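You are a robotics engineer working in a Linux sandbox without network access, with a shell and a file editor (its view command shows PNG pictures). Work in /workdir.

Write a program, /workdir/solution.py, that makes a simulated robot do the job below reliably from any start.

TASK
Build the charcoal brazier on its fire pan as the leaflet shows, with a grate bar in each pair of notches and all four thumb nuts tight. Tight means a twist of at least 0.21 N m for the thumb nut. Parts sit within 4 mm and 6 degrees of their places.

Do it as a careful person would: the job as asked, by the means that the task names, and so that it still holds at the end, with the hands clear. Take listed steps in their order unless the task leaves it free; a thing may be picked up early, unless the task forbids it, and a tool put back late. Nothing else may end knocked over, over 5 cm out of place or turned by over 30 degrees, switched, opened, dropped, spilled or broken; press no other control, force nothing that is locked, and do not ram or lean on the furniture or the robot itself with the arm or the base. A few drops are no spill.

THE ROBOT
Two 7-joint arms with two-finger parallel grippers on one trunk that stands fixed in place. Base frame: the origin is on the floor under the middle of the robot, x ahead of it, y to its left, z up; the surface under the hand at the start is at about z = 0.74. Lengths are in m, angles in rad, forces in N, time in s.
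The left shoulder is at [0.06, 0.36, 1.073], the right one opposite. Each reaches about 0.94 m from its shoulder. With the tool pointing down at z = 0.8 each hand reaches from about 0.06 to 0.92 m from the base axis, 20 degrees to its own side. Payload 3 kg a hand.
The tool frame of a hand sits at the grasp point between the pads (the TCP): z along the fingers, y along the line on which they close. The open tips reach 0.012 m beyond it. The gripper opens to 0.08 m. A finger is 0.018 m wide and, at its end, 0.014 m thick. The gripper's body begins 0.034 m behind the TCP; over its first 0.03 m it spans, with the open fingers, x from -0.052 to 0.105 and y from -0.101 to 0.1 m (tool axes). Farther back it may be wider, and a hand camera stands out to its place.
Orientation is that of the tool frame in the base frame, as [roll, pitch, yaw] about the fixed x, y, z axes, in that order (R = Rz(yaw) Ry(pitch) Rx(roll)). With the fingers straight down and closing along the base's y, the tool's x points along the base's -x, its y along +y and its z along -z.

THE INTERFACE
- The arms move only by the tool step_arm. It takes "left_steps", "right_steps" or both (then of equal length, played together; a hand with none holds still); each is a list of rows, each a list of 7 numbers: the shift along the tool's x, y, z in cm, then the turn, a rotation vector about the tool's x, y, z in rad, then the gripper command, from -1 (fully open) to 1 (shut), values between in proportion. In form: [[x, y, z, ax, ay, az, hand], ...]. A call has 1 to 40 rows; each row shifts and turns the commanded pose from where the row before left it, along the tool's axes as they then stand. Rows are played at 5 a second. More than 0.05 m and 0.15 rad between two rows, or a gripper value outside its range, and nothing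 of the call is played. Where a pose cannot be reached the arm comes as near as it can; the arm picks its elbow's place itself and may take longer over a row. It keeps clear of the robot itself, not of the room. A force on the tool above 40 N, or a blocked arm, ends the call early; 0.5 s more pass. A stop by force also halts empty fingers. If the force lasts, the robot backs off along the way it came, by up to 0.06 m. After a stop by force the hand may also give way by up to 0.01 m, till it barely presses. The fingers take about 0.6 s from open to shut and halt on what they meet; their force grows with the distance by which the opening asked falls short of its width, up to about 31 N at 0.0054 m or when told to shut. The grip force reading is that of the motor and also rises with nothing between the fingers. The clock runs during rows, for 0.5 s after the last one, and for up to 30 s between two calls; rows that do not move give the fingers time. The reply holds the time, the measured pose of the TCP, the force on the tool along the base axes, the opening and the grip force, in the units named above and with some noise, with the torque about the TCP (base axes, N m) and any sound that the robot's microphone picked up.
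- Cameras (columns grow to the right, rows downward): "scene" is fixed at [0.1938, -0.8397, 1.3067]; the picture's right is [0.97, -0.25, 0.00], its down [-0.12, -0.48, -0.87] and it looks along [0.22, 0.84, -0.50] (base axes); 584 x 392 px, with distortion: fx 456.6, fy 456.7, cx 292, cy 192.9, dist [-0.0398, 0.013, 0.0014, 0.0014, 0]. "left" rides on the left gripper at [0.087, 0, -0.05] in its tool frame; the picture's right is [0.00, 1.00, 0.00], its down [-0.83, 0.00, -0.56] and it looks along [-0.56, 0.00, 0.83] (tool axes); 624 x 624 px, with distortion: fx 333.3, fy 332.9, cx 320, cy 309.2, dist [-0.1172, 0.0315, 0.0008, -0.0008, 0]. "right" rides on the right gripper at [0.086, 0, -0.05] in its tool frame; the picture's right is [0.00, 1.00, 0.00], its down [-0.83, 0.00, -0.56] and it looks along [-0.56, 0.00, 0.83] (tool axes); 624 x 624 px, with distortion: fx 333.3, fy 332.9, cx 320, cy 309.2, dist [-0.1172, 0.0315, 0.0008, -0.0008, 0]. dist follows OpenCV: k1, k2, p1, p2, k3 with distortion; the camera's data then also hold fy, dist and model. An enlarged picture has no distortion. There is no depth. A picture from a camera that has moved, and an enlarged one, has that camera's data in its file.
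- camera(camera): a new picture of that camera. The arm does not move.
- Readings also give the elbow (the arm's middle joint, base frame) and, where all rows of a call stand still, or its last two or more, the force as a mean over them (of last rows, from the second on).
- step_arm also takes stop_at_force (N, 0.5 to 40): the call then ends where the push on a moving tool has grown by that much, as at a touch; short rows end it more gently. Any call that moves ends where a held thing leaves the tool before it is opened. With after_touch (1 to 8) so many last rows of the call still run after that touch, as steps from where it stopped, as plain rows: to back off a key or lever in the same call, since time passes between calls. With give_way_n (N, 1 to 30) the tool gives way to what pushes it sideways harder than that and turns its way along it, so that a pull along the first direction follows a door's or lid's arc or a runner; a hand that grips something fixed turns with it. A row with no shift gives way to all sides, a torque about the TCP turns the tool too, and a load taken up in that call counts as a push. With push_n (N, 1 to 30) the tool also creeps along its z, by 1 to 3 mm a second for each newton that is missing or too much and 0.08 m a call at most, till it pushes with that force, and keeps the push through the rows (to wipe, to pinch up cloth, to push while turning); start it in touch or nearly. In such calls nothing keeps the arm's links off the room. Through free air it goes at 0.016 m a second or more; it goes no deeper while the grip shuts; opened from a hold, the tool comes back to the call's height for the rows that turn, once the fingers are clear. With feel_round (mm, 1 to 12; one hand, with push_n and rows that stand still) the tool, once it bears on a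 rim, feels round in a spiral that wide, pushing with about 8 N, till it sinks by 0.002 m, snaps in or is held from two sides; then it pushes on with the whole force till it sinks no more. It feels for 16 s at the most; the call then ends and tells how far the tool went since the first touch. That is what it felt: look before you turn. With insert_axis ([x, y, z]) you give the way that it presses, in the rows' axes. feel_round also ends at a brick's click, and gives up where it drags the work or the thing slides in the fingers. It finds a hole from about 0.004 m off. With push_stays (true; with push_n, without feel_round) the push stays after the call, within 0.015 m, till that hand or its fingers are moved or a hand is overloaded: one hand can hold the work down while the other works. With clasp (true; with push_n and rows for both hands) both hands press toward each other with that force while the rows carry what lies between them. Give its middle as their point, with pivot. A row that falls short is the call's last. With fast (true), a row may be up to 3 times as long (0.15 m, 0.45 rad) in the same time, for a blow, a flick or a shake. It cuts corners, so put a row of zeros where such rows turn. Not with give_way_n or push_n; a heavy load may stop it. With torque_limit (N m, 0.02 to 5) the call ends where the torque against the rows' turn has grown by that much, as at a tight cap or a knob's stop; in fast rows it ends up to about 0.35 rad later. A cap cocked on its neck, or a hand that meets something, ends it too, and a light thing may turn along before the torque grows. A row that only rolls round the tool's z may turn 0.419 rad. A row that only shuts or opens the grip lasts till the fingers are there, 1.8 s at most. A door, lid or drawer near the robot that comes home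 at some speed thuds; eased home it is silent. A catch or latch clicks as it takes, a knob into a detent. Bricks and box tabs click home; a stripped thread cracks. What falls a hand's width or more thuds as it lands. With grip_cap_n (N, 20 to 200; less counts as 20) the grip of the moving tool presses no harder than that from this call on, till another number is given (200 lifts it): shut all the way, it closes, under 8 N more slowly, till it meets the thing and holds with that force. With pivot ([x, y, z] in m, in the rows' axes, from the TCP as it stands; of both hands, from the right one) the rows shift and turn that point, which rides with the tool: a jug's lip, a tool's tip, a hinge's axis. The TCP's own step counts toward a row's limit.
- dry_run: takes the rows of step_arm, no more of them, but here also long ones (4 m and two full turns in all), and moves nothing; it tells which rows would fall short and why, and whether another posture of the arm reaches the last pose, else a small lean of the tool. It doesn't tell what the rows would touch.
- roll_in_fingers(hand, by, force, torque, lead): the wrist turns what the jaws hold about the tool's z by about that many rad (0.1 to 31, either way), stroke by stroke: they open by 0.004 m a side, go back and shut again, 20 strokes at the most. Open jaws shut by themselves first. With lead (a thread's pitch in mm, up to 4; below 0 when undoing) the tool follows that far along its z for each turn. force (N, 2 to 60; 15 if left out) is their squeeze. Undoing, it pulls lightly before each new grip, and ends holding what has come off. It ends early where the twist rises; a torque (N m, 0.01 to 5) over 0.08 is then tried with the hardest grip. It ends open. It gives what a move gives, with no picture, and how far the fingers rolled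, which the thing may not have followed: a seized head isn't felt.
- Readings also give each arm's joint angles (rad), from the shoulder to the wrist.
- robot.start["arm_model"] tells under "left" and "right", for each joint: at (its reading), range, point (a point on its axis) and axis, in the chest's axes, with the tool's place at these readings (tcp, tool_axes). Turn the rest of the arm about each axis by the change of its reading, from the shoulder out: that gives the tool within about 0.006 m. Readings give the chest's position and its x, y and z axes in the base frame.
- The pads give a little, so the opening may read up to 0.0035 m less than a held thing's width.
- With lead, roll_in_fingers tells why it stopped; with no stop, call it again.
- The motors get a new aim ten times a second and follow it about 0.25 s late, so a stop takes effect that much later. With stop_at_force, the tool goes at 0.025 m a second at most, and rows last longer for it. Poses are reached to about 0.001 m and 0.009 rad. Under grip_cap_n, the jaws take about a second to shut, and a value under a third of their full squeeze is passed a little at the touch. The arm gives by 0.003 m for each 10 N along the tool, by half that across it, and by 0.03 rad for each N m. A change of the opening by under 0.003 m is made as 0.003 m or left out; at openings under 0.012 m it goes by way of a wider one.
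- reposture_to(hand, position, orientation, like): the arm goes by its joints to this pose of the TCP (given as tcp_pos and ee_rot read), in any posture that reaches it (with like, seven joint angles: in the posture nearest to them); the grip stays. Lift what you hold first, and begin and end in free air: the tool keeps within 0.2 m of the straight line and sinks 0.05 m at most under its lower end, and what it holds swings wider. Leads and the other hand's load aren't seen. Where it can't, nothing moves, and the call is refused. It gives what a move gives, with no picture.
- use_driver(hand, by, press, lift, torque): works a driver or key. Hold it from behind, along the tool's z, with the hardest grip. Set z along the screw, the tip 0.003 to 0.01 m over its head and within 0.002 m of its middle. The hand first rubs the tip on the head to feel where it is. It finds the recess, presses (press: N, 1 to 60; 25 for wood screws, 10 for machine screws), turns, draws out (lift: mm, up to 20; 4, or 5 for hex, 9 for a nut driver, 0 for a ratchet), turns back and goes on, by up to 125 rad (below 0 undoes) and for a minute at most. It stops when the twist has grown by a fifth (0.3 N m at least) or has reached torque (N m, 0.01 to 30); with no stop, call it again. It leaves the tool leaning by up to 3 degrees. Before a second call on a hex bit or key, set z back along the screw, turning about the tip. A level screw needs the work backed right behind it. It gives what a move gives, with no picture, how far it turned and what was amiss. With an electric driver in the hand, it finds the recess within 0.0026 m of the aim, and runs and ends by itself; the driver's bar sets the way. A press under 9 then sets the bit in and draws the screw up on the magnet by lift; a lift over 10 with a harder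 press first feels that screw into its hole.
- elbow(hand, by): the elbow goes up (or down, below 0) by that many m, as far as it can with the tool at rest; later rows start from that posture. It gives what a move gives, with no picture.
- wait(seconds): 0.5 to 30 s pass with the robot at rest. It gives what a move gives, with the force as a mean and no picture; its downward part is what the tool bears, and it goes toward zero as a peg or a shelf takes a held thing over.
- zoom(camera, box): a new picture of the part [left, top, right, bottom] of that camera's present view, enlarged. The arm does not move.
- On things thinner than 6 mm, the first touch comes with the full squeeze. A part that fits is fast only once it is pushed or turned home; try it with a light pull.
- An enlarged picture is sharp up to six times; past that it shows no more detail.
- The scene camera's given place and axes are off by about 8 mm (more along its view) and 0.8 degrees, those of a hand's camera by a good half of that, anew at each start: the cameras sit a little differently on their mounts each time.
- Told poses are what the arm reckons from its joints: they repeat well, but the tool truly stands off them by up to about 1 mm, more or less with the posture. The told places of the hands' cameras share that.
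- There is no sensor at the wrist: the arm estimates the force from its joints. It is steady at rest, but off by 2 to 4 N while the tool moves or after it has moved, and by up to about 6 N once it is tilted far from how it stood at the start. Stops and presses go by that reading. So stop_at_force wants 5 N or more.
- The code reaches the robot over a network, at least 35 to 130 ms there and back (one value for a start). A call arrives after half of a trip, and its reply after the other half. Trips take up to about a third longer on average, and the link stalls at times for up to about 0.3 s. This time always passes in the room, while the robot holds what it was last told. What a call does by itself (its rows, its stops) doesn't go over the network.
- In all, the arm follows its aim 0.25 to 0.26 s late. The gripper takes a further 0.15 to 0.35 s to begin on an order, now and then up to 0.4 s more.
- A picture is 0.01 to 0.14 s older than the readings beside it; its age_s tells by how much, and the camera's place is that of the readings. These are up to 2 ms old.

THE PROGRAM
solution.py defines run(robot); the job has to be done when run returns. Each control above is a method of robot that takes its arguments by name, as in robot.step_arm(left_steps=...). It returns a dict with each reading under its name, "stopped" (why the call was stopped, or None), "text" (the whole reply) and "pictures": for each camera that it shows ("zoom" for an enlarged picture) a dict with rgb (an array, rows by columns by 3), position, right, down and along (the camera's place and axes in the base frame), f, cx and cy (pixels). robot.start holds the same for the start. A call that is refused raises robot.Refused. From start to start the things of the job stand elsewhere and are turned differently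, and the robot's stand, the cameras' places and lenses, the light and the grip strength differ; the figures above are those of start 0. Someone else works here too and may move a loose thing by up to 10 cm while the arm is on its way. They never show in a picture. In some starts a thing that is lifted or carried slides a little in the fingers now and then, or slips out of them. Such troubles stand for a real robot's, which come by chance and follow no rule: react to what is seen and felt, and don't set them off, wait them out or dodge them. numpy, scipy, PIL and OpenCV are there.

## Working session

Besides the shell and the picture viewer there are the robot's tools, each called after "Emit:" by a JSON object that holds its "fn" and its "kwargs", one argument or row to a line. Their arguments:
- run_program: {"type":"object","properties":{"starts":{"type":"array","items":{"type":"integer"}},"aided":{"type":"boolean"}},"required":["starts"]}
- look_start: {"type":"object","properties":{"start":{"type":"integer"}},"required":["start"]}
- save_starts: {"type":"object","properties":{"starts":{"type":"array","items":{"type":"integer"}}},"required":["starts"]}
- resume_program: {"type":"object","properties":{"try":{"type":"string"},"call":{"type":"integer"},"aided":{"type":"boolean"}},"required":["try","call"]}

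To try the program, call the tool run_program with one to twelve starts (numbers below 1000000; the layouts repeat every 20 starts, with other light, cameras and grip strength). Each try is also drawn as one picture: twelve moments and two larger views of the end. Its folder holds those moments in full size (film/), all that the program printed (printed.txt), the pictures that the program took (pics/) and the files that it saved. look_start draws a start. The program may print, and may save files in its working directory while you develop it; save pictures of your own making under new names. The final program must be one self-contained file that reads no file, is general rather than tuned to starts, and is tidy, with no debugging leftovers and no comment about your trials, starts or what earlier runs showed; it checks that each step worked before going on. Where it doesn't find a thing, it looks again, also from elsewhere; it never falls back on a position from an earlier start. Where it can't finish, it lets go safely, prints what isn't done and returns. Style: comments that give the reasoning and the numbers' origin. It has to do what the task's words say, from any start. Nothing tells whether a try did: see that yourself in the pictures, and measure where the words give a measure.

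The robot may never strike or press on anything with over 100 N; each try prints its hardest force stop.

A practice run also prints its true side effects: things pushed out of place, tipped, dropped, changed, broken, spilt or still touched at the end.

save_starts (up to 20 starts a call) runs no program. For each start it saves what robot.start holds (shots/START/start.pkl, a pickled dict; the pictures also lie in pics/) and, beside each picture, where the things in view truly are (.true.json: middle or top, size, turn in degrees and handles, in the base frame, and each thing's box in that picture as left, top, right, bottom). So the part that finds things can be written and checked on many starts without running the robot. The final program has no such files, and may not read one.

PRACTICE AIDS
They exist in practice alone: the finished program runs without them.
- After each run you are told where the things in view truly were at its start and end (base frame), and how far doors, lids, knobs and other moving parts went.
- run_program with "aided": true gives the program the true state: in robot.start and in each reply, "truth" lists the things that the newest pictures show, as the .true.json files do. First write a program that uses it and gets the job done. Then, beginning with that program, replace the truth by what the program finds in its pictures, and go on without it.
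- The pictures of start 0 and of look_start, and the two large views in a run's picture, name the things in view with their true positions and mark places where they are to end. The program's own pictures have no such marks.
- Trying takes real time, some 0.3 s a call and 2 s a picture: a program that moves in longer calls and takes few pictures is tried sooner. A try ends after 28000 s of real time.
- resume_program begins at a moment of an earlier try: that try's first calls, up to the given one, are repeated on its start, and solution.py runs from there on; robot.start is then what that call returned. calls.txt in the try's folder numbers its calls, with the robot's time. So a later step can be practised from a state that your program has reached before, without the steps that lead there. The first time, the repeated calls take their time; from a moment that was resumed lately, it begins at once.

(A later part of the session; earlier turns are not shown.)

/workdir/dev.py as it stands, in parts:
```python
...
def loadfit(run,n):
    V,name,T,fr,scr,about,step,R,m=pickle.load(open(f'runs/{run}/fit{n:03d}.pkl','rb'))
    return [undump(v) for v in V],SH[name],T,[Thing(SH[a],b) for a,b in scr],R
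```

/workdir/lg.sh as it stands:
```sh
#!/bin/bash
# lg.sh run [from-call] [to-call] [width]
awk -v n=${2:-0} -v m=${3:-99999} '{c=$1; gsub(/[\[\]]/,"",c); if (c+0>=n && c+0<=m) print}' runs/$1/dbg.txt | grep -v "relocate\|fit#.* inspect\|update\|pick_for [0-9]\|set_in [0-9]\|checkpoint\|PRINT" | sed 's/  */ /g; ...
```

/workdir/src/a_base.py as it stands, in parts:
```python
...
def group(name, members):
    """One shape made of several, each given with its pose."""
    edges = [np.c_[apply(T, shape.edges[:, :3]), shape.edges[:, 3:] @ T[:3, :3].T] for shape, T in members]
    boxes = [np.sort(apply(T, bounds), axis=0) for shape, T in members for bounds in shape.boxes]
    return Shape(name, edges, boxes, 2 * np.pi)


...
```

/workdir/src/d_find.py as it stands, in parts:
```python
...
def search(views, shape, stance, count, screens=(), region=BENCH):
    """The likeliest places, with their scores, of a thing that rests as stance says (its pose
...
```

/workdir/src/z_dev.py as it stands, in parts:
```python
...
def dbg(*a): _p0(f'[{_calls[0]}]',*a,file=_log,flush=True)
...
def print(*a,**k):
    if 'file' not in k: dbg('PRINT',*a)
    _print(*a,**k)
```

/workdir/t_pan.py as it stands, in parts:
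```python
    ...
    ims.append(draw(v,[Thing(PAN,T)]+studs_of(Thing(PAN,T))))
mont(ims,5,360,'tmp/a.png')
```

```bash
cd /workdir && ./lg.sh 022_start4 150 9999 150 | grep -v "true in hand\|fit#.* held\|dry" | cut -c1-130 | grep -v "^\[[0-9]*\] measure_pan \[" | head -120 | tail -102
```

```text
[314] step_arm right p [0.4943 0.1458 0.8473] F [0.5, -0.3, -0.9] w 0.0025 | went: [-0.0007, 0.0006, -0.0809]
[315] lower 4.0 [] [1.2 0.4 4. 0.1 -0.7 0.1] [0.2 -0.1 1.5]
[316] step_arm right p [0.4936 0.1431 0.8433] F [5.8, 1.6, 4.9] w 0.0025 | went: [-0.0016, -0.0028, -0.0005]
[317] lower 3.2 [] [-1.3 1.4 3.1 -1.2 -0. 0. ] [1.1 -0.6 -0.9]
[318] step_arm right p [0.4943 0.1439 0.843 ] F [-5.5, -4.4, 8.3] w 0.0025 | went: [0.0006, 0.001, -0.0002]
[319] lower 3.1 [] [-0.7 -0.7 3.1 -0.4 -0.1 0.1] [0.9 -0.1 -0.1]
[335] lower 4.8 [] [0.4 0.1 4.8 -0.1 0.5 0.2] [1.8 -0.3 -0.6]
[336] step_arm right p [0.4928 0.1426 0.8427] F [2.9, -1.0, 6.5] w 0.0025 | went: [-0.0018, -0.0001, -0.0006]
[337] lower 3.5 [] [0.3 1.4 3.5 -0.7 -0.2 0.1] [1.6 -0.3 0. ]
[338] step_arm right p [0.4934 0.1434 0.8428] F [0.5, -1.6, 7.0] w 0.0025 | went: [0.0001, 0.001, -0.0001]
[339] lower 3.1 [] [1.4 0.7 3.1 -0.1 -0.5 -0.1] [0.8 -1.1 2. ]
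[340] step_arm right p [0.4941 0.1403 0.8424] F [-2.3, 1.3, 6.5] w 0.0025 | went: [0.001, -0.0037, -0.0002]
[341] lower 2.9 [] [-2.8 -0.6 2.9 -1. -0.1 0.1] [0.7 0.5 -0.6]
[357] lower 3.1 [] [0.1 -0.7 3.1 0.2 0.1 0.1] [0.3 -1.3 0.1]
[358] step_arm right p [0.4951 0.1421 0.8424] F [-4.5, 0.3, 5.7] w 0.0025 | went: [0.0004, 0.0018, -0.0002]
[359] lower 2.8 [] [1.5 -1.4 2.8 -0.1 -0.2 -0. ] [-2.2 -0.5 0.1]
[360] step_arm right p [0.4937 0.1387 0.8421] F [0.2, 1.3, 5.1] w 0.0025 | went: [-0.0018, -0.0033, -0.0002]
[361] lower 2.5 [] [-1.5 -0.2 2.5 -0.1 -0. -0.3] [0.7 2.1 -1.7]
[362] step_arm right p [0.4955 0.141 0.8421] F [0.1, -0.7, -0.6] w 0.0025 | went: [0.0016, 0.0024, -0.0001] it sank and bears agai
[363] lower 2.5 [] [0.8 -1. 2.5 -0.6 -0. -0.2] [1.1 -1. -1.1]
[364] set_in TROUBLE the vented wind plate does not go into its place
[370] lower 2.6 [] [0.8 0.1 2.6 0.1 -0.1 -0. ] [-0.8 -1. -0.4]
[371] step_arm right p [0.5429 -0.1675 0.8259] F [-0.2, 2.8, 6.0] w 0.0025 | went: [0.0002, -0.0024, -0.0002]
[372] lower 2.3 [] [-3.2 -1.3 2.3 0.1 -0.3 0.2] [-0.3 0.4 -0.6]
[373] step_arm right p [0.543 -0.1674 0.8259] F [-3.7, -3.3, 8.5] w 0.0025 | went: [0.0005, 0.0013, -0.0002]
[374] lower 2.1 [] [-0.9 -2.2 2.1 0.4 -0. 0.1] [-0.7 0.7 1. ]
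[375] step_arm right p [0.5437 -0.166 0.8256] F [1.0, -2.1, 6.6] w 0.0025 | went: [-0.0008, 0.001, -0.0002]
[376] lower 1.9 [] [-0.3 -1.7 1.9 0.1 -0. -0.2] [2.4 -0.6 1.1]
[378] set_down [549.4 -149.9 791. 65.7 0. 0. ]
[413] inspect None
[422] take left vented wind plate [509.2 -133.5 -114.2] w 0.0022 g 40.1 F [1.4 -0.2 -0.1]
[437] lower 0.3 [] [0.1 0.4 0.3 -0.2 -0.1 0. ] [-0.9 1.6 5.3]
[447] inspect [0.5 -1.5 -0.2 -0.1 0. 0. ]
[459] take right vented wind plate [550.8 -151.4 65.8] w 0.0025 g 39.9 F [0.2 0.1 -1.6]
[474] lower 0.1 [] [0.5 -0.5 0.1 0. -0.2 0. ] [0.9 0.3 0. ]
[484] inspect [0.4 -0.6 -0.4 0.1 0. 0. ]
[494] take right notched side plate [428. -95.8 65.7] w 0.0025 g 39.8 F [-0.2 0.1 -1.9]
[509] lower -0.0 [] [0. -0.2 -0. 0.2 -0.2 -0.1] [-0.3 -0.7 2.7]
[519] inspect [-0. 0.1 0. 0.2 0.1 0. ]
[529] take right notched side plate [469.2 -114.5 65.6] w 0.0025 g 39.6 F [2.1 -0.3 -2.1]
[544] lower 0.3 [] [-1.2 -0.3 0.3 0.3 -0.1 -0.1] [1.1 -1.1 4.2]
[554] inspect [1.2 0.1 0. 0.2 -0.2 -0. ]
[566] take left grate bar [378.6 437.7 -87.1] w 0.0097 g 39.6 F [1.1 0.3 -1.6]
[581] lower 0.5 [] [0.3 0.3 0.5 -0.2 -0.3 0.1] [0.8 -0.4 1.1]
[591] inspect [-0.6 -0.5 0.4 -0.3 -0.2 0. ]
[601] take left grate bar [333.9 468.2 -88.3] w 0.0097 g 40.3 F [1.1 0.8 -2.4]
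[616] lower 0.8 [] [-1.1 -0.2 0.8 0.2 -0.1 0.1] [1.6 0.4 -2. ]
[626] inspect [1.3 0.1 0.1 0.2 0. 0. ]
[636] take left grate bar [280.8 478. -88.4] w 0.0097 g 39.7 F [0.8 -1.5 -1.1]
[651] lower 0.3 [] [-0.2 0.7 0.3 -0.1 -0.3 -0.1] [0. -1.1 -0.9]
[661] inspect [0.4 -0.7 0.1 -0.1 0. 0. ]
[680] shunt False grate bar [222.1 328.8 748. 94.6 0. 0. ]
[684] rake False [222.1 328.8 748. 94.6 0. 0. ]
[684] pick_for TROUBLE no grate bar was found that can be taken
[717] step_arm right p [0.3809 0.173 1.1 ] F [0.2, -0.8, -0.7] w 0.08 | right hand out of reach, approached as far as the arm can:
[725] inspect None
[741] shunt False grate bar [222.7 328.8 748. 94.6 0. 0. ]
[749] rake TROUBLE the left arm was stopped: stopped in row 12 (left hand): FORCE
[749] pick_for TROUBLE the left arm was stopped: stopped in row 12 (left hand): FORCE
[784] inspect None
[799] shunt False grate bar [244.3 329.1 748. 85.1 0. 0. ]
[805] rake TROUBLE the left arm was stopped: FORCE
[805] pick_for TROUBLE the left arm was stopped: FORCE
[840] inspect None
[865] take left grate bar [254.2 328.2 81. ] w 0.0097 g 39.8 F [1.5 -1.4 -3.1]
[868] lower 0.2 [] [0.9 -0.1 0.8 -0. 0. -0.1] [0.2 -1.6 -0.2]
[870] set_down [370. 510. 748. 90. 0. 0.]
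[870] shunt True grate bar [254.2 328.2 748. 81. 0. 0. ]
[879] take left grate bar [369.1 511.8 -90. ] w 0.0097 g 39.7 F [1.9 0.4 -1.9]
[894] lower 0.4 [] [0.1 0.4 0.4 0. -0.1 -0.1] [0. 0.2 -1. ]
[904] inspect [-0.5 0.1 0.3 -0.2 -0.2 0. ]
[914] take left top rail [636.7 548. -22.4] w 0.0257 g 40.2 F [0.9 0. -4.3]
[929] lower -0.2 [] [0.2 -0.3 -0.2 -0. -0.2 0. ] [1.8 -0.7 3.3]
[939] inspect [-0.2 -0.9 -1. 0. 0. 0. ]
[949] take left top rail [434.8 572.7 -88. ] w 0.0257 g 40.1 F [0.4 -0.4 -4.6]
[964] lower -0.3 [] [-0.3 0.9 -0.3 -0. 0. 0. ] [1.8 0.7 -2.6]
[974] inspect [-0.7 0.6 -0.1 -0. -0.5 0. ]
[986] take left thumb nut [329.3 -233.2 22.5] w 0.0275 g 40.2 F [0.9 0.5 0.1]
[999] lower -0.5 [] [-0.4 -0.1 -0.5 0.2 -0.1 -0. ] [0.6 -0.2 2.9]
[1000] roll_in_fingers left p [0.3089 0.2728 0.883 ] F [0.8, -0.9, 0.7] w 0.043 | fingers rolled: 4.346 strokes: 9
[1001] roll_in_fingers left p [0.3068 0.2735 0.8814] F [1.0, -0.6, 0.9] w 0.044 | fingers rolled: 5.533 strokes: 9
[1002] roll_in_fingers left p [0.3067 0.274 0.88 ] F [3.0, 0.3, 0.9] w 0.0432 | fingers rolled: 6.632 strokes: 9
[1003] roll_in_fingers left p [0.3059 0.2735 0.8807] F [1.3, 0.7, 0.9] w 0.0428 | fingers rolled: 5.55 strokes: 8
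[1004] roll_in_fingers left p [0.3071 0.2736 0.8801] F [1.6, 0.3, 0.1] w 0.043 | fingers rolled: 6.615 strokes: 9
[1005] roll_in_fingers left p [0.3069 0.2731 0.8806] F [1.5, 1.1, 1.6] w 0.0432 | fingers rolled: 5.568 strokes: 9
[1040] step_arm right p [0.3888 0.2147 1.098 ] F [0.0, 0.7, -1.1] w 0.08 | right hand out of reach, approached as far as the arm c
[1044] step_arm right p [0.3497 0.2329 1.0983] F [0.7, -0.2, -1.6] w 0.08 | right hand out of reach, approached as far as the arm 
[1046] inspect [-0.2 -0.7 1.5 0. 0. 0. ]
[1053] step_arm right p [0.3738 0.1911 1.0828] F [0.5, -0.2, -0.3] w 0.044 | right hand out of reach, approached as far as the arm
[1054] step_arm right p [0.3742 0.1909 1.0829] F [0.8, 0.1, -0.4] w 0.044 | right hand out of reach, approached as far as the arm 
[1055] step_arm right p [0.3742 0.1909 1.0828] F [0.4, 0.4, -0.7] w 0.044 | right hand out of reach, approached as far as the arm 
[1056] step_arm right p [0.3742 0.1909 1.0829] F [0.6, 0.1, -0.4] w 0.044 | right hand out of reach, approached as far as the arm 
[1057] step_arm right p [0.3742 0.1909 1.0828] F [0.4, 0.0, -0.7] w 0.044 | right hand out of reach, approached as far as the arm 
[1058] step_arm right p [0.3742 0.1909 1.0829] F [0.5, 0.0, -0.6] w 0.044 | right hand out of reach, approached as far as the arm 
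[1059] roll_in_fingers right p [0.3742 0.1909 1.0828] F [0.6, 0.1, -0.5] w 0.0 | fingers rolled: 0.0 strokes: 0 stopped: the jaws 
[1074] holds_fast False
[1075] roll_in_fingers right p [0.3746 0.1911 1.0832] F [0.0, -0.3, -1.7] w 0.0 | fingers rolled: 0.0 strokes: 0 stopped: the jaws
[1087] step_arm right p [0.3742 0.1911 1.083 ] F [0.1, 1.0, -0.7] w 0.0 | right hand out of reach, approached as far as the arm ca
[1088] step_arm right p [0.3742 0.1911 1.0829] F [0.1, 1.0, -0.6] w 0.0 | right hand out of reach, approached as far as the arm ca
[1089] step_arm right p [0.3742 0.1911 1.0829] F [0.0, 0.9, -0.7] w 0.0 | right hand out of reach, approached as far as the arm ca
[1090] holds_fast False
[1091] roll_in_fingers right p [0.3742 0.1911 1.0829] F [0.2, 1.3, -0.6] w 0.0005 | fingers rolled: 0.0 strokes: 0 stopped: the ja
```

```bash
cd /workdir && grep -h "out of reach" runs/022_start3/dbg.txt | head -3 | cut -c1-520; grep -h "out of reach" runs/022_start4/dbg.txt | head -2 | cut -c1-520; grep -h "roll_in" runs/022_start4/dbg.txt | head -2 | cut -c1-420;  grep -h "roll_in" runs/022_start12/dbg.txt | cut -c1-200; grep "update" runs/022_start3/dbg.txt | head -2
```

```text
[628]    step_arm right p [0.3354 0.3742 1.0455] F [-0.3, 0.0, -0.5] w 0.0097 | right hand out of reach, approached as far as the arm can: row 8 (row 8: the arm is stretched; short by 0.039 m and 0.0 rad) 
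[635]    step_arm right p [0.337  0.3764 1.0422] F [0.4, 0.0, 0.1] w 0.0198 | right hand out of reach, approached as far as the arm can: row 13 (row 13: the arm is stretched; short by 0.02 m and 0.0 rad) 
[636]    step_arm right p [0.3366 0.374  1.0519] F [-0.3, 0.8, 1.1] w 0.0198 | right hand out of reach, approached as far as the arm can: row 1 (row 1: the arm is stretched; short by 0.011 m and 0.0 rad) 
[717]    step_arm right p [0.3809 0.173  1.1   ] F [0.2, -0.8, -0.7] w 0.08 | right hand out of reach, approached as far as the arm can: row 18 (row 18: the arm would meet the other arm; short by 0.019 m and 0.017 rad) 
[1040]    step_arm right p [0.3888 0.2147 1.098 ] F [0.0, 0.7, -1.1] w 0.08 | right hand out of reach, approached as far as the arm can: row 19 (row 19: the arm would meet the other arm; short by 0.029 m and 0.035 rad) 
[1000]    roll_in_fingers left p [0.3089 0.2728 0.883 ] F [0.8, -0.9, 0.7] w 0.043 | fingers rolled: 4.346 strokes: 9
[1001]    roll_in_fingers left p [0.3068 0.2735 0.8814] F [1.0, -0.6, 0.9] w 0.044 | fingers rolled: 5.533 strokes: 9
[767]    roll_in_fingers right p [0.3032 0.2741 0.8793] F [0.0, -1.0, 0.7] w 0.0423 | fingers rolled: 14.678 strokes: 6
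[768]    roll_in_fingers right p [0.3048 0.274  0.8755] F [1.2, -1.5, -0.1] w 0.0424 | fingers rolled: 15.848 strokes: 6
[769]    roll_in_fingers right p [0.3043 0.2747 0.8747] F [2.1, -1.2, -0.4] w 0.0424 | fingers rolled: 11.153 strokes: 8
[770]    roll_in_fingers right p [0.3041 0.2748 0.8749] F [1.7, -1.8, -0.8] w 0.0424 | fingers rolled: 0.017 strokes: 2 stopped: the twist at the wrist rose to the torque asked for
[811]    roll_in_fingers left p [0.494  0.2743 0.882 ] F [-0.9, 0.9, -1.7] w 0.0421 | fingers rolled: 18.326 strokes: 7
[812]    roll_in_fingers left p [0.4945 0.2746 0.88  ] F [-2.2, 0.1, -0.9] w 0.0421 | fingers rolled: 15.708 strokes: 6
[813]    roll_in_fingers left p [0.494  0.2746 0.879 ] F [-1.2, -0.8, -0.8] w 0.0423 | fingers rolled: 4.677 strokes: 6 stopped: the twist at the wrist rose to the torque asked for
[854]    roll_in_fingers left p [0.4949 0.0444 0.8805] F [-0.5, 0.4, -1.4] w 0.0421 | fingers rolled: 18.675 strokes: 7
[855]    roll_in_fingers left p [0.4949 0.0443 0.8781] F [-1.6, -0.7, -1.0] w 0.0421 | fingers rolled: 15.708 strokes: 6
[856]    roll_in_fingers left p [0.4946 0.0445 0.8786] F [-1.4, -0.4, -1.4] w 0.0423 | fingers rolled: 4.73 strokes: 6 stopped: the twist at the wrist rose to the torque asked for
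[897]    roll_in_fingers left p [0.3046 0.0441 0.8813] F [-0.8, 0.2, -1.6] w 0.0423 | fingers rolled: 18.151 strokes: 7
[898]    roll_in_fingers left p [0.3046 0.0437 0.8792] F [-0.7, -0.5, -0.9] w 0.0421 | fingers rolled: 15.882 strokes: 6
[899]    roll_in_fingers left p [0.3047 0.0438 0.8792] F [0.3, -0.9, -1.1] w 0.0423 | fingers rolled: 6.667 strokes: 8
[900]    roll_in_fingers left p [0.3043 0.0449 0.8793] F [-0.6, -0.9, -0.8] w 0.0423 | fingers rolled: 9.564 strokes: 7
[129] update [('notched', 407, -282), ('notched', 451, -272), ('vented ', 495, -262), ('vented ', 539, -252), ('post', 454, -453), ('post', 450, -109), ('post', 384, -115), ('post', 675, -197), ('top rai', 492, 425), ('top rai', 560, 385), ('grate b', 344, 66), ('grate b', 276, 466), ('grate b', 440, 366), ('grate b', 390, 359), ('thumb n', 311, -315), ('thumb n', 567, 238), ('thumb n', 606, 91), ('thumb n', 598, 27)] 27s
[610] update [('top rai', 492, 424), ('top rai', 560, 385), ('grate b', 339, 410), ('thumb n', 311, -315), ('thumb n', 641, 359), ('thumb n', 639, 300), ('thumb n', 606, 91)] 11s
```

```bash
cd /workdir && grep -v "dry\|true in hand" runs/022_start6/dbg.txt | cut -c1-210 | sed -n '1,200p' | awk '{c=$1; gsub(/[\[\]]/,"",c); if (c+0>=150) print}' | grep -v "fit#.* inspect\|held 0" | sed 's/  */ /g' | head -50
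```

```text
[155] lower 98.1 [] [-0.1 -0.1 98.1 0.3 0.1 0. ] [-2. 0.5 1.6] 0s
[156] step_arm right p [0.4952 0.0752 0.8644] F [-0.6, -0.3, 0.7] w 0.026 | the right tool went since the first touch: [0.0002, 0.0004, -0.0802]
[157] lower 0.5 [] [ 0.2 -0. 0.5 -0.5 -0.2 -0.2] [-1. -0.6 6.3] 0s
[157] set_in 1s
[167] inspect [-0.5 0.7 -0.4 -0.6 0. 0. ] 1s
[168] checkpoint 1
[171] pick_for 0s
[172] step_arm left p [ 0.2585 -0.2994 1.0634] F [3.4, 2.6, 2.9] w 0.042 | left hand out of reach, approached as far as the arm can: row 26 (row 26: the arm would meet the other arm; short by 0.035 m and 0.
[174] fit#12 relocate post 0.94 [ 0.1 -1.9 0. 0. 0. 0. ]
[175] step_arm left p [ 0.2585 -0.2994 1.0633] F [2.3, 2.8, 2.9] w 0.042 | left hand out of reach, approached as far as the arm can: row 1 (row 1: the arm would meet the other arm; short by 0.034 m and 0.0 
[177] fit#13 relocate post 0.94 [-0.1 -0.1 0. 0. 0. 0. ]
[178] step_arm left p [ 0.2585 -0.2993 1.0633] F [2.4, 2.8, 2.9] w 0.042 | left hand out of reach, approached as far as the arm can: row 1 (row 1: the arm would meet the other arm; short by 0.005 m and 0.0 
[179] step_arm left p [ 0.2585 -0.2993 1.0633] F [2.3, 2.8, 2.9] w 0.042 | left hand out of reach, approached as far as the arm can: row 1 (row 1: the arm would meet the other arm; short by 0.005 m and 0.0 
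[180] step_arm left p [ 0.2585 -0.2994 1.0633] F [2.4, 2.8, 2.9] w 0.042 | left hand out of reach, approached as far as the arm can: row 1 (row 1: the arm would meet the other arm; short by 0.005 m and 0.0 
[181] step_arm left p [ 0.2585 -0.2993 1.0633] F [2.4, 2.9, 2.8] w 0.042 | left hand out of reach, approached as far as the arm can: row 1 (row 1: the arm would meet the other arm; short by 0.005 m and 0.0 
[183] take TROUBLE the post did not come between the fingers
[183] PRINT Trying again, as the post did not come between the fingers.
[190] measure_pan [399.7 -39.9 -0.1] [0.75, 0.7, 0.69, 0.56] #17 0s
[210] update [('notched', 389, -302), ('notched', 433, -308), ('vented ', 478, -315), ('vented ', 522, -321), ('post', 260, -299), ('post', 391, -429), ('post', 240, -389), ('top rai', 537, 358), ('top rai', 43
[218] inspect None 1s
[221] pick_for 0s
[224] fit#20 relocate post 0.94 [ 0.2 -1.9 0. 0.7 0. 0. ]
[227] fit#21 relocate post 0.93 [-0. 0.2 0. -0. 0. 0. ]
[231] step_arm left p [ 0.259 -0.2984 0.8505] F [3.5, 1.6, -0.8] w 0.0 | stopped in row 4 (left hand): the held thing left the tool; the commanded pose is now the measured one
[231] take TROUBLE the post slipped out of the fingers
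[231] PRINT Trying again, as the post slipped out of the fingers.
[238] measure_pan [399.4 -40.1 -0.1] [0.74, 0.66, 0.67, 0.56] #25 0s
[258] update [('notched', 389, -301), ('notched', 433, -308), ('vented ', 478, -314), ('vented ', 522, -321), ('post', 391, -428), ('post', 240, -389), ('top rai', 433, 244), ('top rai', 537, 358), ('grate b', 
[266] inspect None 2s
[267] pick_for 0s
[270] fit#28 relocate post 0.87 [ 0.1 -1. 0. -0. 0. 0. ]
[273] fit#29 relocate post 0.87 [0.1 0.2 0. 0.1 0. 0. ]
[277] take right post [ 392.3 -428.2 97.6] w 0.026 g 23.2 F [-2.3 0.5 -1.9] q [ 0.4 -0.1 -0.6 2.9 -0.2 0.3 -1.8] 0s
[283] measure_pan [401.5 -40.6 -0.2] [0.76, 0.58, 0.76, 0.57] #33 0s
[292] lower 0.2 [] [-0.4 -0.4 0.2 -0. 0.1 -0.1] [-0.6 -1.2 0.2] 0s
[292] set_in 1s
[302] inspect [ 0.2 0. -0.4 -0.1 0. 0. ] 1s
[303] checkpoint 2
[320] fit#38 relocate post 0.94 [-0.5 1.9 -0. -0.8 0. 0. ]
[323] fit#39 relocate post 0.93 [-0.3 0.2 0. -0. 0. 0. ]
[327] take left post [ 237.7 -387.9 49.8] w 0.026 g 23.1 F [ 3.2 0.9 -0.8] q [ 1. 1. 0.5 1.3 -0.3 0.8 -0.9] 0s
[330] lower -0.5 [] [-0.5 -0.1 -0.4 -0. 0.1 -0.1] [ 1. -1.5 3.2] 0s
[332] set_down [610. 150. 785. 90. 0. 0.] 0s
[332] shunt True post [ 237.7 -387.9 785. 49.8 0. 0. ] 1s
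[333] pick_for 1s
[336] fit#40 relocate post 0.91 [ 0. 1. 0. -0.1 0. 0. ]
[339] fit#41 relocate post 0.84 [-0.5 -0.2 0. 0.1 0. 0. ]
[343] take left post [609.5 150.8 -0. ] w 0.0259 g 22.6 F [ 1.3 1.3 -0.1] q [ 0.3 0.4 0.1 2.1 -0.1 0.6 0.4] 0s
[349] measure_pan [399.4 -40.3 -0.1] [0.67, 0.74, 0.76, 0.69] #45 0s
[357] lower 97.7 [] [ 0.5 1.1 97.7 0.1 0.2 -0.1] [3.1 0.6 2.4] 0s
```

```bash
cd /workdir && for s in 0 1 3 4 6 11 12 13; do echo "== $s"; awk '/take .*plate/{p=1; print substr($0,1,75); n=0} p&&/true in hand|held|lower/{print "    ",substr($0,1,95); if($0~/lower/){p=0}}' runs/022_start$s/dbg.txt | sed 's/  */ /g; s/\[ /[/g' | awk '/take/{printf "\n%s", $0; next} {gsub(/^ \[[0-9]+\]/,""); gsub(/fit#[0-9]+ held/,"H"); gsub(/true in hand/,"T"); gsub(/tilt/,"t"); gsub(/\[[-0-9. ]*\] ->/,""); printf " |%s", $0}' | sed 's/take //; s/vented wind plate/W/; s/notched side plate/S/; s/ w 0.*g [0-9.]*[^|]*//; s/\[\] //' | head -6 | cut -c1-290; echo; done
```

```text
== 0

[353] right W [542.1 -227.3 98.4]| T [12.9 -0.3 -37.2] t 0 | T [13.3 -0.3 -38.1] t 0 | H 0.70  [13.4 0.4 -36.9 -0.1 -0.9 0. ] | H 0.75  [12.2 0.5 -39.7 -0. 0.9 -0. ] | lower 88.7 [1.1 0.5 88.7 -0. -0. 0. ] [1.2 2.9 -0.2] 0s
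[445] right W [543.8 -223.7 98.8]| T [15.5 -0.4 -36.9] t 0 | T [16.6 0.1 -36.1] t 0 | H 0.69  [15.7 0.8 -36. -0. 0.2 -0. ] | H 0.67  [14.6 1. -38.8 0. 1.8 -0. ] | lower 90.1 [0.5 -0.5 90.1 -0. -0.2 -0.1] [0.6 -1.9 1.8] 0s
[482] right W [500.6 -238.3 98.2]| T [16.2 0.3 -36.6] t 0 | T [16.2 -0.3 -37.1] t 0 | H 0.64  [16.7 0.5 -35.8 -0.2 -1.5 0. ] | H 0.71  [10.4 0.8 -39.3 -0. 1.1 -0. ] | lower 88.3 [-1.3 -0.7 88.3 0.2 -0.4 -0.1] [1.7 -1.5 -0.3] 0s
[543] right W [303.5 68.8 96.1]| T [8.2 0.5 -36.8] t 4 | T [8.1 -0.2 -36.2] t 4 | H 0.42  [15.9 0.8 -36.5 0.5 3.4 0. ] | H 0.83  [10.7 0.5 -34.2 -0.2 -6. 0. ] | lower 7.0 [-1.2 -0.4 6.9 0.2 -0.3 0. ] [0.3 -0.5 -1.8] 0s
[614] right W [500.1 -232.2 99.2]| T [3.9 -0.2 -36.5] t 0 | T [4.9 -0.1 -36. ] t 0 | H 0.38  [12.2 0.5 -37.3 -0.1 0.6 -0. ] | H 0.37  [15.5 0.5 -35.5 0.4 5.9 0. ] | lower 73.7 [0. 0.1 73.7 -0.1 -0.5 -0.1] [1. 0. -0.5] 0s

== 1

[325] right W [601.6 -217.2 90.6]| T [15.5 0.4 -35.8] t 0 | T [15.9 -0.1 -35.7] t 0 | H 0.75  [16.1 -0.3 -37.9 0.2 0.6 0. ] | H 0.74  [16. -0.3 -38. 0.2 0.7 0. ] | lower -0.0 [-0.6 -0.2 -0. -0. 0.1 -0. ] [-0.3 0.8 0.8] 0s
[360] right W [557. -217.4 90.4]| T [14.9 0.2 -36.6] t 0 | T [15.3 0. -36.9] t 0 | H 0.67  [17. -0.8 -36.4 -0.1 -0.8 0. ] | H 0.68  [16.9 -0.8 -36.4 -0.1 -0.7 0. ] | lower -0.2 [0.3 -0.2 -0.2 -0. -0.2 0. ] [0.3 -1.4 3.4] 0s
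[395] right S [511.8 -211.8 90.6]| T [-5.8 -0.3 -37.1] t 0 | T [-5.4 0.3 -36.6] t 0 | H 0.27  [-3.3 -0.5 -38.3 0.1 -0.2 -0. ] | H 0.47  [-2.1 -0.2 -47.8 -0.3 -8.4 0. ] | lower 38.3 [-5.2 0.4 37.9 0.2 0.4 -0. ] [-0.1 0.1 -1.1] 0s

== 3

[328] right W [539.6 -252.1 102.4]| T [15.1 -0.8 -37.4] t 0 | T [15.4 -0.7 -37.7] t 0 | H 0.70  [15.1 -0.5 -38.7 -0. 1.7 -0. ] | H 0.69  [14.9 -0.5 -39.2 0. 2.1 -0. ] | lower 0.2 [-0.2 -0.9 0.2 0.2 0. 0.1] [-0.9 -1.3 4.8] 0s
[363] right W [495.8 -261.7 102.4]| T [14.7 -0.7 -37.7] t 1 | T [15. 0.1 -37.1] t 0 | H 0.75  [15.2 -0.7 -38.5 -0.1 1.1 -0. ] | H 0.76  [15.2 -0.7 -38.8 -0.1 1. -0. ] | lower -0.0 [-0.9 -0.6 -0. 0. -0.1 -0. ] [-1.1 -0.2 2.6] 0s
[398] right S [451.8 -271.4 102.4]| T [-1.2 0.9 -38.2] t 0 | T [-1.7 -0.1 -38.7] t 0 | H 0.53  [-4.5 -0.5 -39. -0.1 0. -0. ] | H 0.55  [-5.1 -0.5 -39.5 -0.1 1.1 -0. ] | lower 1.8 [-1.3 0.2 1.8 -0.2 0.1 -0. ] [4. 0.1 -0.4] 0s
[433] right S [408.2 -281.2 102.5]| T [-0.3 -0.6 -38.1] t 0 | T [0.4 0.1 -37.6] t 0 | H 0.54  [2.6 0.8 -38.6 0.1 1. 0. ] | H 0.55  [-0.4 0.8 -38.5 0.1 0.9 0. ] | lower 0.4 [0.6 -0.1 0.4 -0. 0.2 -0.3] [-0.2 -0.1 1.6] 0s

== 4

[298] right W [549.4 -149.9 65.7]| T [14.9 0.1 -36. ] t 0 | T [14.6 -0.6 -36.8] t 0 | H 0.86  [17.3 -0. -34.2 0.1 -1.8 -0. ] | H 0.37  [19.7 -0.4 -40.7 -0.4 4.9 -0. ] | lower 87.4 [-1.4 0.7 87.4 0.3 0.6 -0.1] [0.5 2.1 0.4] 0s
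[422] left W [509.2 -133.5 -114.2]| T [15. 0.9 -37.4] t 1 | T [15.7 0.7 -37.8] t 1 | H 0.78  [15.5 -1.4 -37.5 -0.1 0.5 -0. ] | H 0.80  [15.4 -1.4 -37.7 -0.1 0.8 -0. ] | lower 0.3 [0.1 0.4 0.3 -0.2 -0.1 0. ] [-0.9 1.6 5.3] 0s
[459] right W [550.8 -151.4 65.8]| T [14.6 0.1 -36.1] t 0 | T [15.3 0. -35.7] t 0 | H 0.86  [16. -0.1 -37.1 -0.1 -0. 0. ] | H 0.90  [15.9 -0.1 -37.5 -0.1 0.3 -0. ] | lower 0.1 [0.5 -0.5 0.1 0. -0.2 0. ] [0.9 0.3 0. ] 0s
[494] right S [428. -95.8 65.7]| T [-1.1 -0.3 -37.2] t 0 | T [-1.6 -0.4 -36.8] t 0 | H 0.65  [-1.1 -0.8 -38.5 -0.1 0.3 -0. ] | H 0.65  [-1.1 -0.8 -38.5 -0.1 0.4 -0. ] | lower -0.0 [0. -0.2 -0. 0.2 -0.2 -0.1] [-0.3 -0.7 2.7] 0s
[529] right S [469.2 -114.5 65.6]| T [-0.9 0.1 -36.8] t 0 | T [-1. -0.6 -36.7] t 0 | H 0.60  [-0.3 -1.1 -38.4 0. 0.6 0. ] | H 0.60  [-0.4 -1.1 -38.5 0. 0.7 0. ] | lower 0.3 [-1.2 -0.3 0.3 0.3 -0.1 -0.1] [1.1 -1.1 4.2] 0s

== 6

== 11

[438] right W [555.6 -259.9 78.8]| T [15.7 0.2 -37. ] t 0 | T [16.1 1. -36.4] t 0 | H 0.75  [15.7 0.7 -38.3 -0.1 0.9 -0. ] | H 0.74  [15.5 0.7 -38.6 -0.2 1.2 -0. ] | lower 0.0 [0.5 -0.5 0. -0. 0. -0.1] [-0.4 0.4 4.7] 0s
[473] right W [510.8 -251.5 78.8]| T [16.7 0. -36.5] t 0 | T [17.1 0. -36.1] t 0 | H 0.78  [16.3 0.6 -37.1 -0.2 1.1 -0. ] | H 0.76  [16.1 0.6 -37. -0.2 1.3 -0. ] | lower 0.0 [0.7 -0.6 0. -0.2 0. 0. ] [-1.2 0.6 1.9] 0s
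[508] right S [465.7 -242.7 78.6]| T [0.5 0.2 -36.1] t 0 | T [0.4 -0.2 -35.4] t 0 | H 0.77  [-2.1 -0.1 -39.7 -0.2 3.8 -0. ] | H 0.75  [-5. -0.2 -43. -0.3 7.2 -0. ] | lower 86.7 [4.6 -0. 86.6 0.3 -0.2 0. ] [1.8 0.3 -2.1] 0s

== 12

[318] right W [550.9 -164.9 73.3]| T [15.2 -0.8 -37.2] t 0 | T [15.1 -0.9 -36.7] t 0 | H 0.80  [15. -0.6 -39.2 0. 2.1 0. ] | H 0.80  [14.9 -0.6 -39.5 0. 2.3 0. ] | lower 0.2 [0.6 -0.3 0.2 -0.1 -0.2 0.1] [1.5 -1.3 5. ] 0s
[353] right W [594.1 -177.4 73.2]| T [14.3 -0.1 -36. ] t 0 | T [14.1 -0.1 -36.2] t 0 | H 0.77  [15.2 -0.5 -35.6 -0.1 0.3 -0. ] | H 0.77  [15.3 -0.5 -35.4 -0.1 0.1 -0. ] | lower 0.0 [-0.3 -0. 0. 0.1 -0.2 0. ] [1.5 -2.4 0.7] 0s
[388] right S [464.9 -138.9 73.2]| T [-0.7 0. -35.5] t 0 | T [-1.5 -0.2 -35. ] t 0 | H 0.60  [-1. -1.1 -36. -0. -0.8 0. ] | H 0.53  [-8.5 -1.1 -40.6 -0. 8.1 -0. ] | lower 0.2 [0.1 0. 0.2 -0.1 0.1 0.4] [1.2 -1.4 5.4] 0s
[423] right S [507.8 -151.6 73.2]| T [-1.7 0. -35.9] t 0 | T [-1.1 0.6 -35.7] t 0 | H 0.78  [-2.4 -0.8 -37.8 -0.1 0.7 -0. ] | H 0.74  [-2.8 -0.8 -38.3 -0.1 1.2 -0. ] | lower -0.0 [-0.6 -0.2 -0. 0.1 0.2 0. ] [1.6 -1.1 2.1] 0s

== 13

[328] right W [436.4 -264. 83.3]| T [16.8 -0.7 -36.1] t 0 | T [17.1 -0.1 -36.5] t 0 | H 0.68  [15.5 -0.7 -38.1 0.1 1.5 0. ] | H 0.68  [15.4 -0.7 -38.2 0.1 1.7 0. ] | lower -0.2 [0.6 0.8 -0.2 0. 0.2 -0.1] [-2.5 1.1 4.7] 0s
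[363] right W [391.8 -258.7 83.2]| T [16. -0.7 -37.3] t 0 | T [16.6 -0.6 -36.7] t 0 | H 0.73  [14.8 -0.9 -37.2 0. 0.8 0. ] | H 0.75  [13.4 -0.8 -40. 0.1 2.8 0. ] | lower 81.1 [2.8 -0.8 81.1 -0.1 -0.5 0.2] [2. -3.3 -0.5] 0s
[448] left W [391.4 -255.4 -96.1]| T [16.6 -0.2 -38.7] t 0 | lower 18.1 [0.5 0.6 18.1 0.2 -0.1 0.1] [-0.3 -0.9 1.7] 0s
[513] left W [391.2 -254.9 -96. ]| T [16.8 0.1 -37.8] t 0 | lower 18.0 [0.3 0.5 18. 0.1 -0.1 -0. ] [0. -0.6 0.6] 0s
```

```bash
cd /workdir && cat > tmp/slides.py <<'EOF'
import re,glob,numpy as np
exp={'post':(0,-40),'plate':None,'bar':(35,-6),'rail':(14,-10),'nut':(0,-7)}
for f in sorted(glob.glob('runs/0[12]*/dbg.txt')):
    cur=None;out=[]
    for l in open(f):
        m=re.match(r'\[(\d+)\] take (left|right) ([a-z ]+) \[',l)
        if m: cur=[m.group(1),m.group(3),[]]; out.append(cur)
        if ' lower ' in l: cur=None
        m=re.search(r'true in hand \[(.*?)\] tilt (\S+)',l)
        if m and cur: cur[2].append([float(x) for x in m.group(1).split()]+[float(m.group(2)) if m.group(2)!='None' else 0])
    n=0
    for c,name,v in out:
        if not v: continue
        v=np.array(v); n+=1
        e={'post':(0,-40),'vented wind plate':(16,-37),'notched side plate':(0,-37),'grate bar':(35,-6),'top rail':(14,-9),'thumb nut':(0,-6.5)}[name.strip()]
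        d=v[:,[0,2]]-e
        if np.abs(d).max()>2.4 or v[:,3].max()>1: print(f[5:-8],c,name,v.tolist())
    if n: print(f[5:-8],n,'carries')
EOF
python3 tmp/slides.py; ls runs/022_start6/pics | sed -n '60,100p' | tr '\n' ' '
```

```text
016_start2 335 notched side plate [[-4.9, -0.2, -37.2, 0.0], [-4.1, -0.0, -38.0, 0.0]]
016_start2 4 carries
017_start2 6 carries
021_start2 3 carries
022_start0 353 vented wind plate [[12.9, -0.3, -37.2, 0.0], [13.3, -0.3, -38.1, 0.0]]
022_start0 543 vented wind plate [[8.2, 0.5, -36.8, 4.0], [8.1, -0.2, -36.2, 4.0]]
022_start0 614 vented wind plate [[3.9, -0.2, -36.5, 0.0], [4.9, -0.1, -36.0, 0.0]]
022_start0 9 carries
022_start1 395 notched side plate [[-5.8, -0.3, -37.1, 0.0], [-5.4, 0.3, -36.6, 0.0]]
022_start1 7 carries
022_start11 8 carries
022_start12 16 carries
022_start13 8 carries
022_start3 16 carries
022_start4 16 carries
022_start6 141 post [[0.7, 0.2, -37.2, 0.0], [-0.4, -0.4, -37.9, 0.0]]
022_start6 277 post [[1.0, -0.2, -36.7, 1.0], [0.7, 0.5, -37.0, 0.0]]
022_start6 3 carries
023_start0 353 vented wind plate [[11.2, 0.5, -36.3, 0.0], [10.5, -0.0, -37.1, 0.0], [11.1, 0.2, -36.3, 0.0], [11.2, 0.1, -36.6, 1.0], [11.3, -0.5, -36.3, 1.0], [12.0, -0.2, -36.9, 0.0], [12.0, 0.1, -36.5, 0.0], [12.0, -0.0, -36.5, 0.0], [11.9, 0.2, -36.9, 0.0], [11.5, 0.1, -36.5, 0.0], [11.7, 0.4, -37.3, 0.0], [11.9, -0.7, -37.2, 0.0], [12.1, 0.1, -36.6, 0.0]]
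023_start0 1 carries
050_left.png 051_zoom.json 051_zoom.png 054_left.json 054_left.png 055_zoom.json 055_zoom.png 059_left.json 059_left.png 060_zoom.json 060_zoom.png 063_left.json 063_left.png 064_zoom.json 064_zoom.png 068_left.json 068_left.png 071_left.json 071_left.png 073_left.json 073_left.png 075_left.json 075_left.png 082_right.json 082_right.png 083_zoom.json 083_zoom.png 084_zoom.json 084_zoom.png 085_zoom.json 085_zoom.png 086_zoom.json 086_zoom.png 089_right.json 089_right.png 090_zoom.json 090_zoom.png 091_zoom.json 091_zoom.png 092_zoom.json 092_zoom.png 
```

```bash
cd /workdir && cat lv.py | head -30; cat > tmp/h1.py <<'EOF'
from dev import *
import re
ims=[]
for s in (0,1,3,4,11,12,13):
    run=f'022_start{s}'; seen=set(); name=None
    for l in open(f'runs/{run}/dbg.txt'):
        m=re.match(r'\[(\d+)\] take (left|right) ([a-z ]+) \[',l)
        if m: name=m.group(3); first=True
        m=re.search(r'fit#(\d+) held',l)
        if m and 'plate' in name and first:
            first=False
            V,sh,T,_,R=loadfit(run,int(m.group(1)))
            im=((V[0].rgb/255.)**0.7*255).astype(np.uint8)
            im=cv2.resize(im,(200,200),interpolation=cv2.INTER_AREA)
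            cv2.putText(im,f'{s}:{m.group(1)}{name[0]}',(2,14),0,0.5,(0,255,255),1)
            ims.append(im)
print(len(ims))
while len(ims)%7: ims.append(ims[0]*0)
cv2.imwrite('tmp/a.png',np.vstack([np.hstack(ims[i:i+7]) for i in range(0,len(ims),7)])[:,:,::-1])
EOF
PYTHONPATH=. python3 tmp/h1.py
```

```text
import sys, pickle, cv2, numpy as np
def mont(ims,n,sz,out,labels=None):
    o=[]
    for i,im in enumerate(ims):
        if im.ndim==2: im=np.dstack([im]*3)
        h,w=im.shape[:2]; k=sz/max(h,w)
        im=cv2.resize(np.ascontiguousarray(im[:,:,::-1]),None,fx=k,fy=k,interpolation=cv2.INTER_AREA if k<1 else cv2.INTER_CUBIC)
        c=np.zeros((sz,sz,3),np.uint8); c[:im.shape[0],:im.shape[1]]=im[:sz,:sz]
        cv2.putText(c,labels[i] if labels else str(i),(3,14),0,0.45,(0,0,255),1); o.append(c)
    while len(o)%n: o.append(o[0]*0)
    cv2.imwrite(out,np.vstack([np.hstack(o[i:i+n]) for i in range(0,len(o),n)]))
if __name__=='__main__':
    L=pickle.load(open(sys.argv[1],'rb')); tag=sys.argv[2]
    S=[(i,l) for i,l in enumerate(L) if l['tag'].startswith(tag)]
    mont([l['rgb'] for i,l in S],int(sys.argv[3]),int(sys.argv[4]),sys.argv[5],[f"{i} {l['tag']}" for i,l in S])Traceback (most recent call last):
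  File "/workdir/tmp/h1.py", line 1, in <module>
    from dev import *
  File "/workdir/dev.py", line 1, in <module>
    import glob, pickle, numpy as np, cv2, sys
ModuleNotFoundError: No module named 'cv2'
```

View /workdir/tmp/a.png

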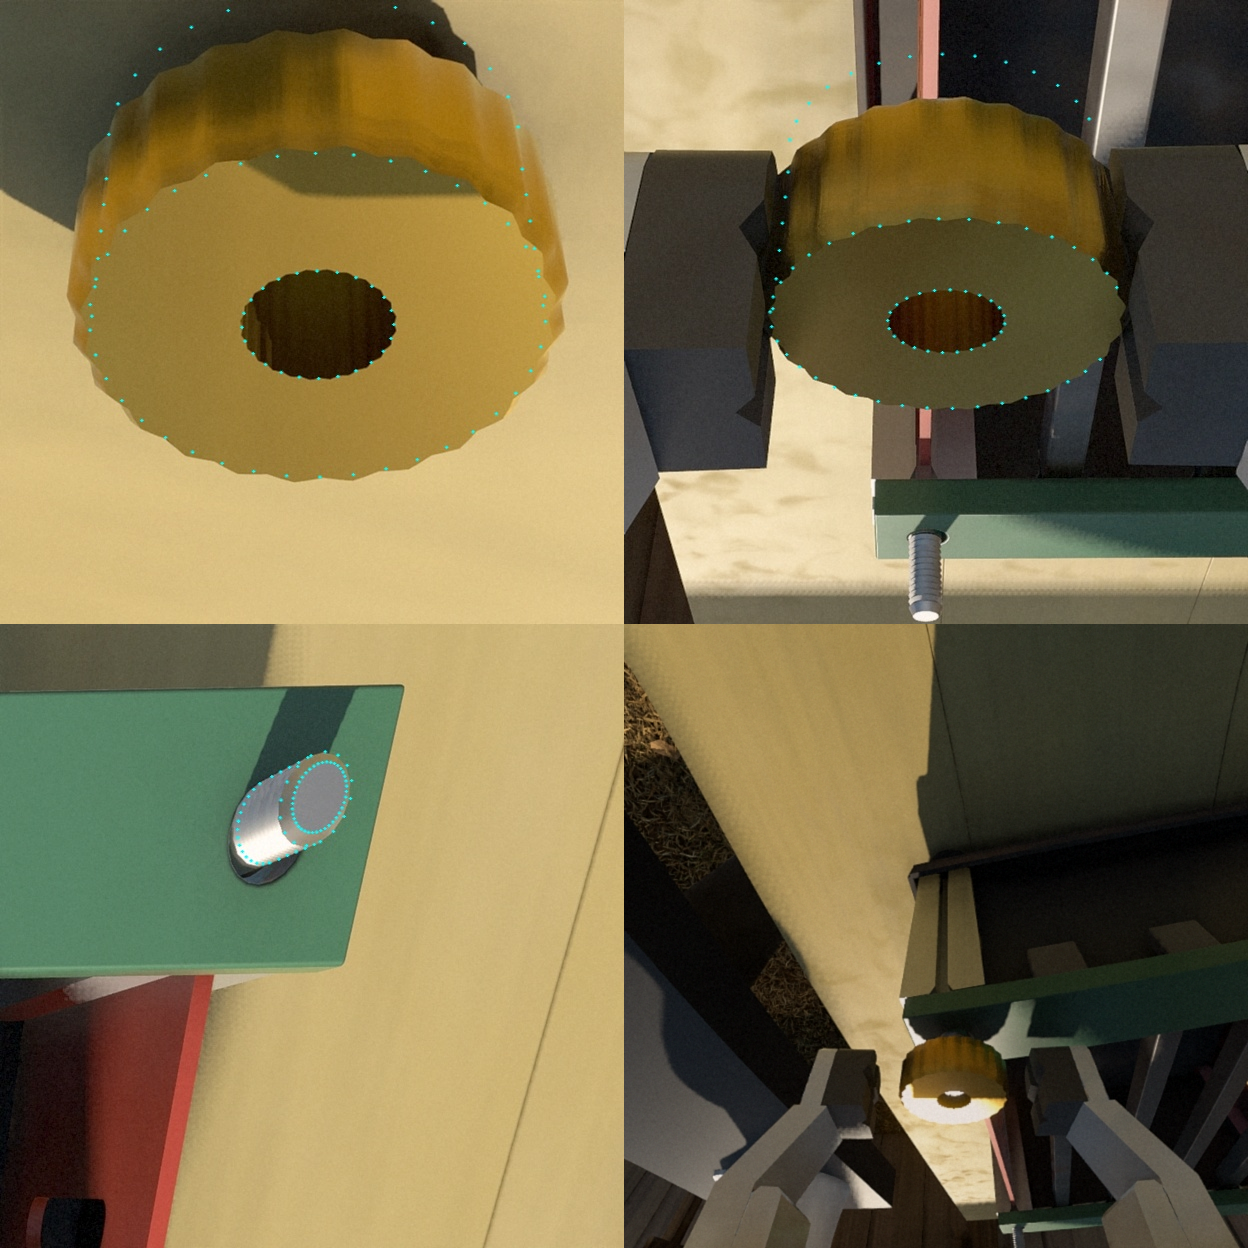

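```bash
cd /workdir && cat > py <<'EOF'
#!/bin/bash
PYTHONPATH=/workdir:$PYTHONPATH python3 "$@"
EOF
chmod +x py; ./py tmp/h1.py
```

```text
26
```

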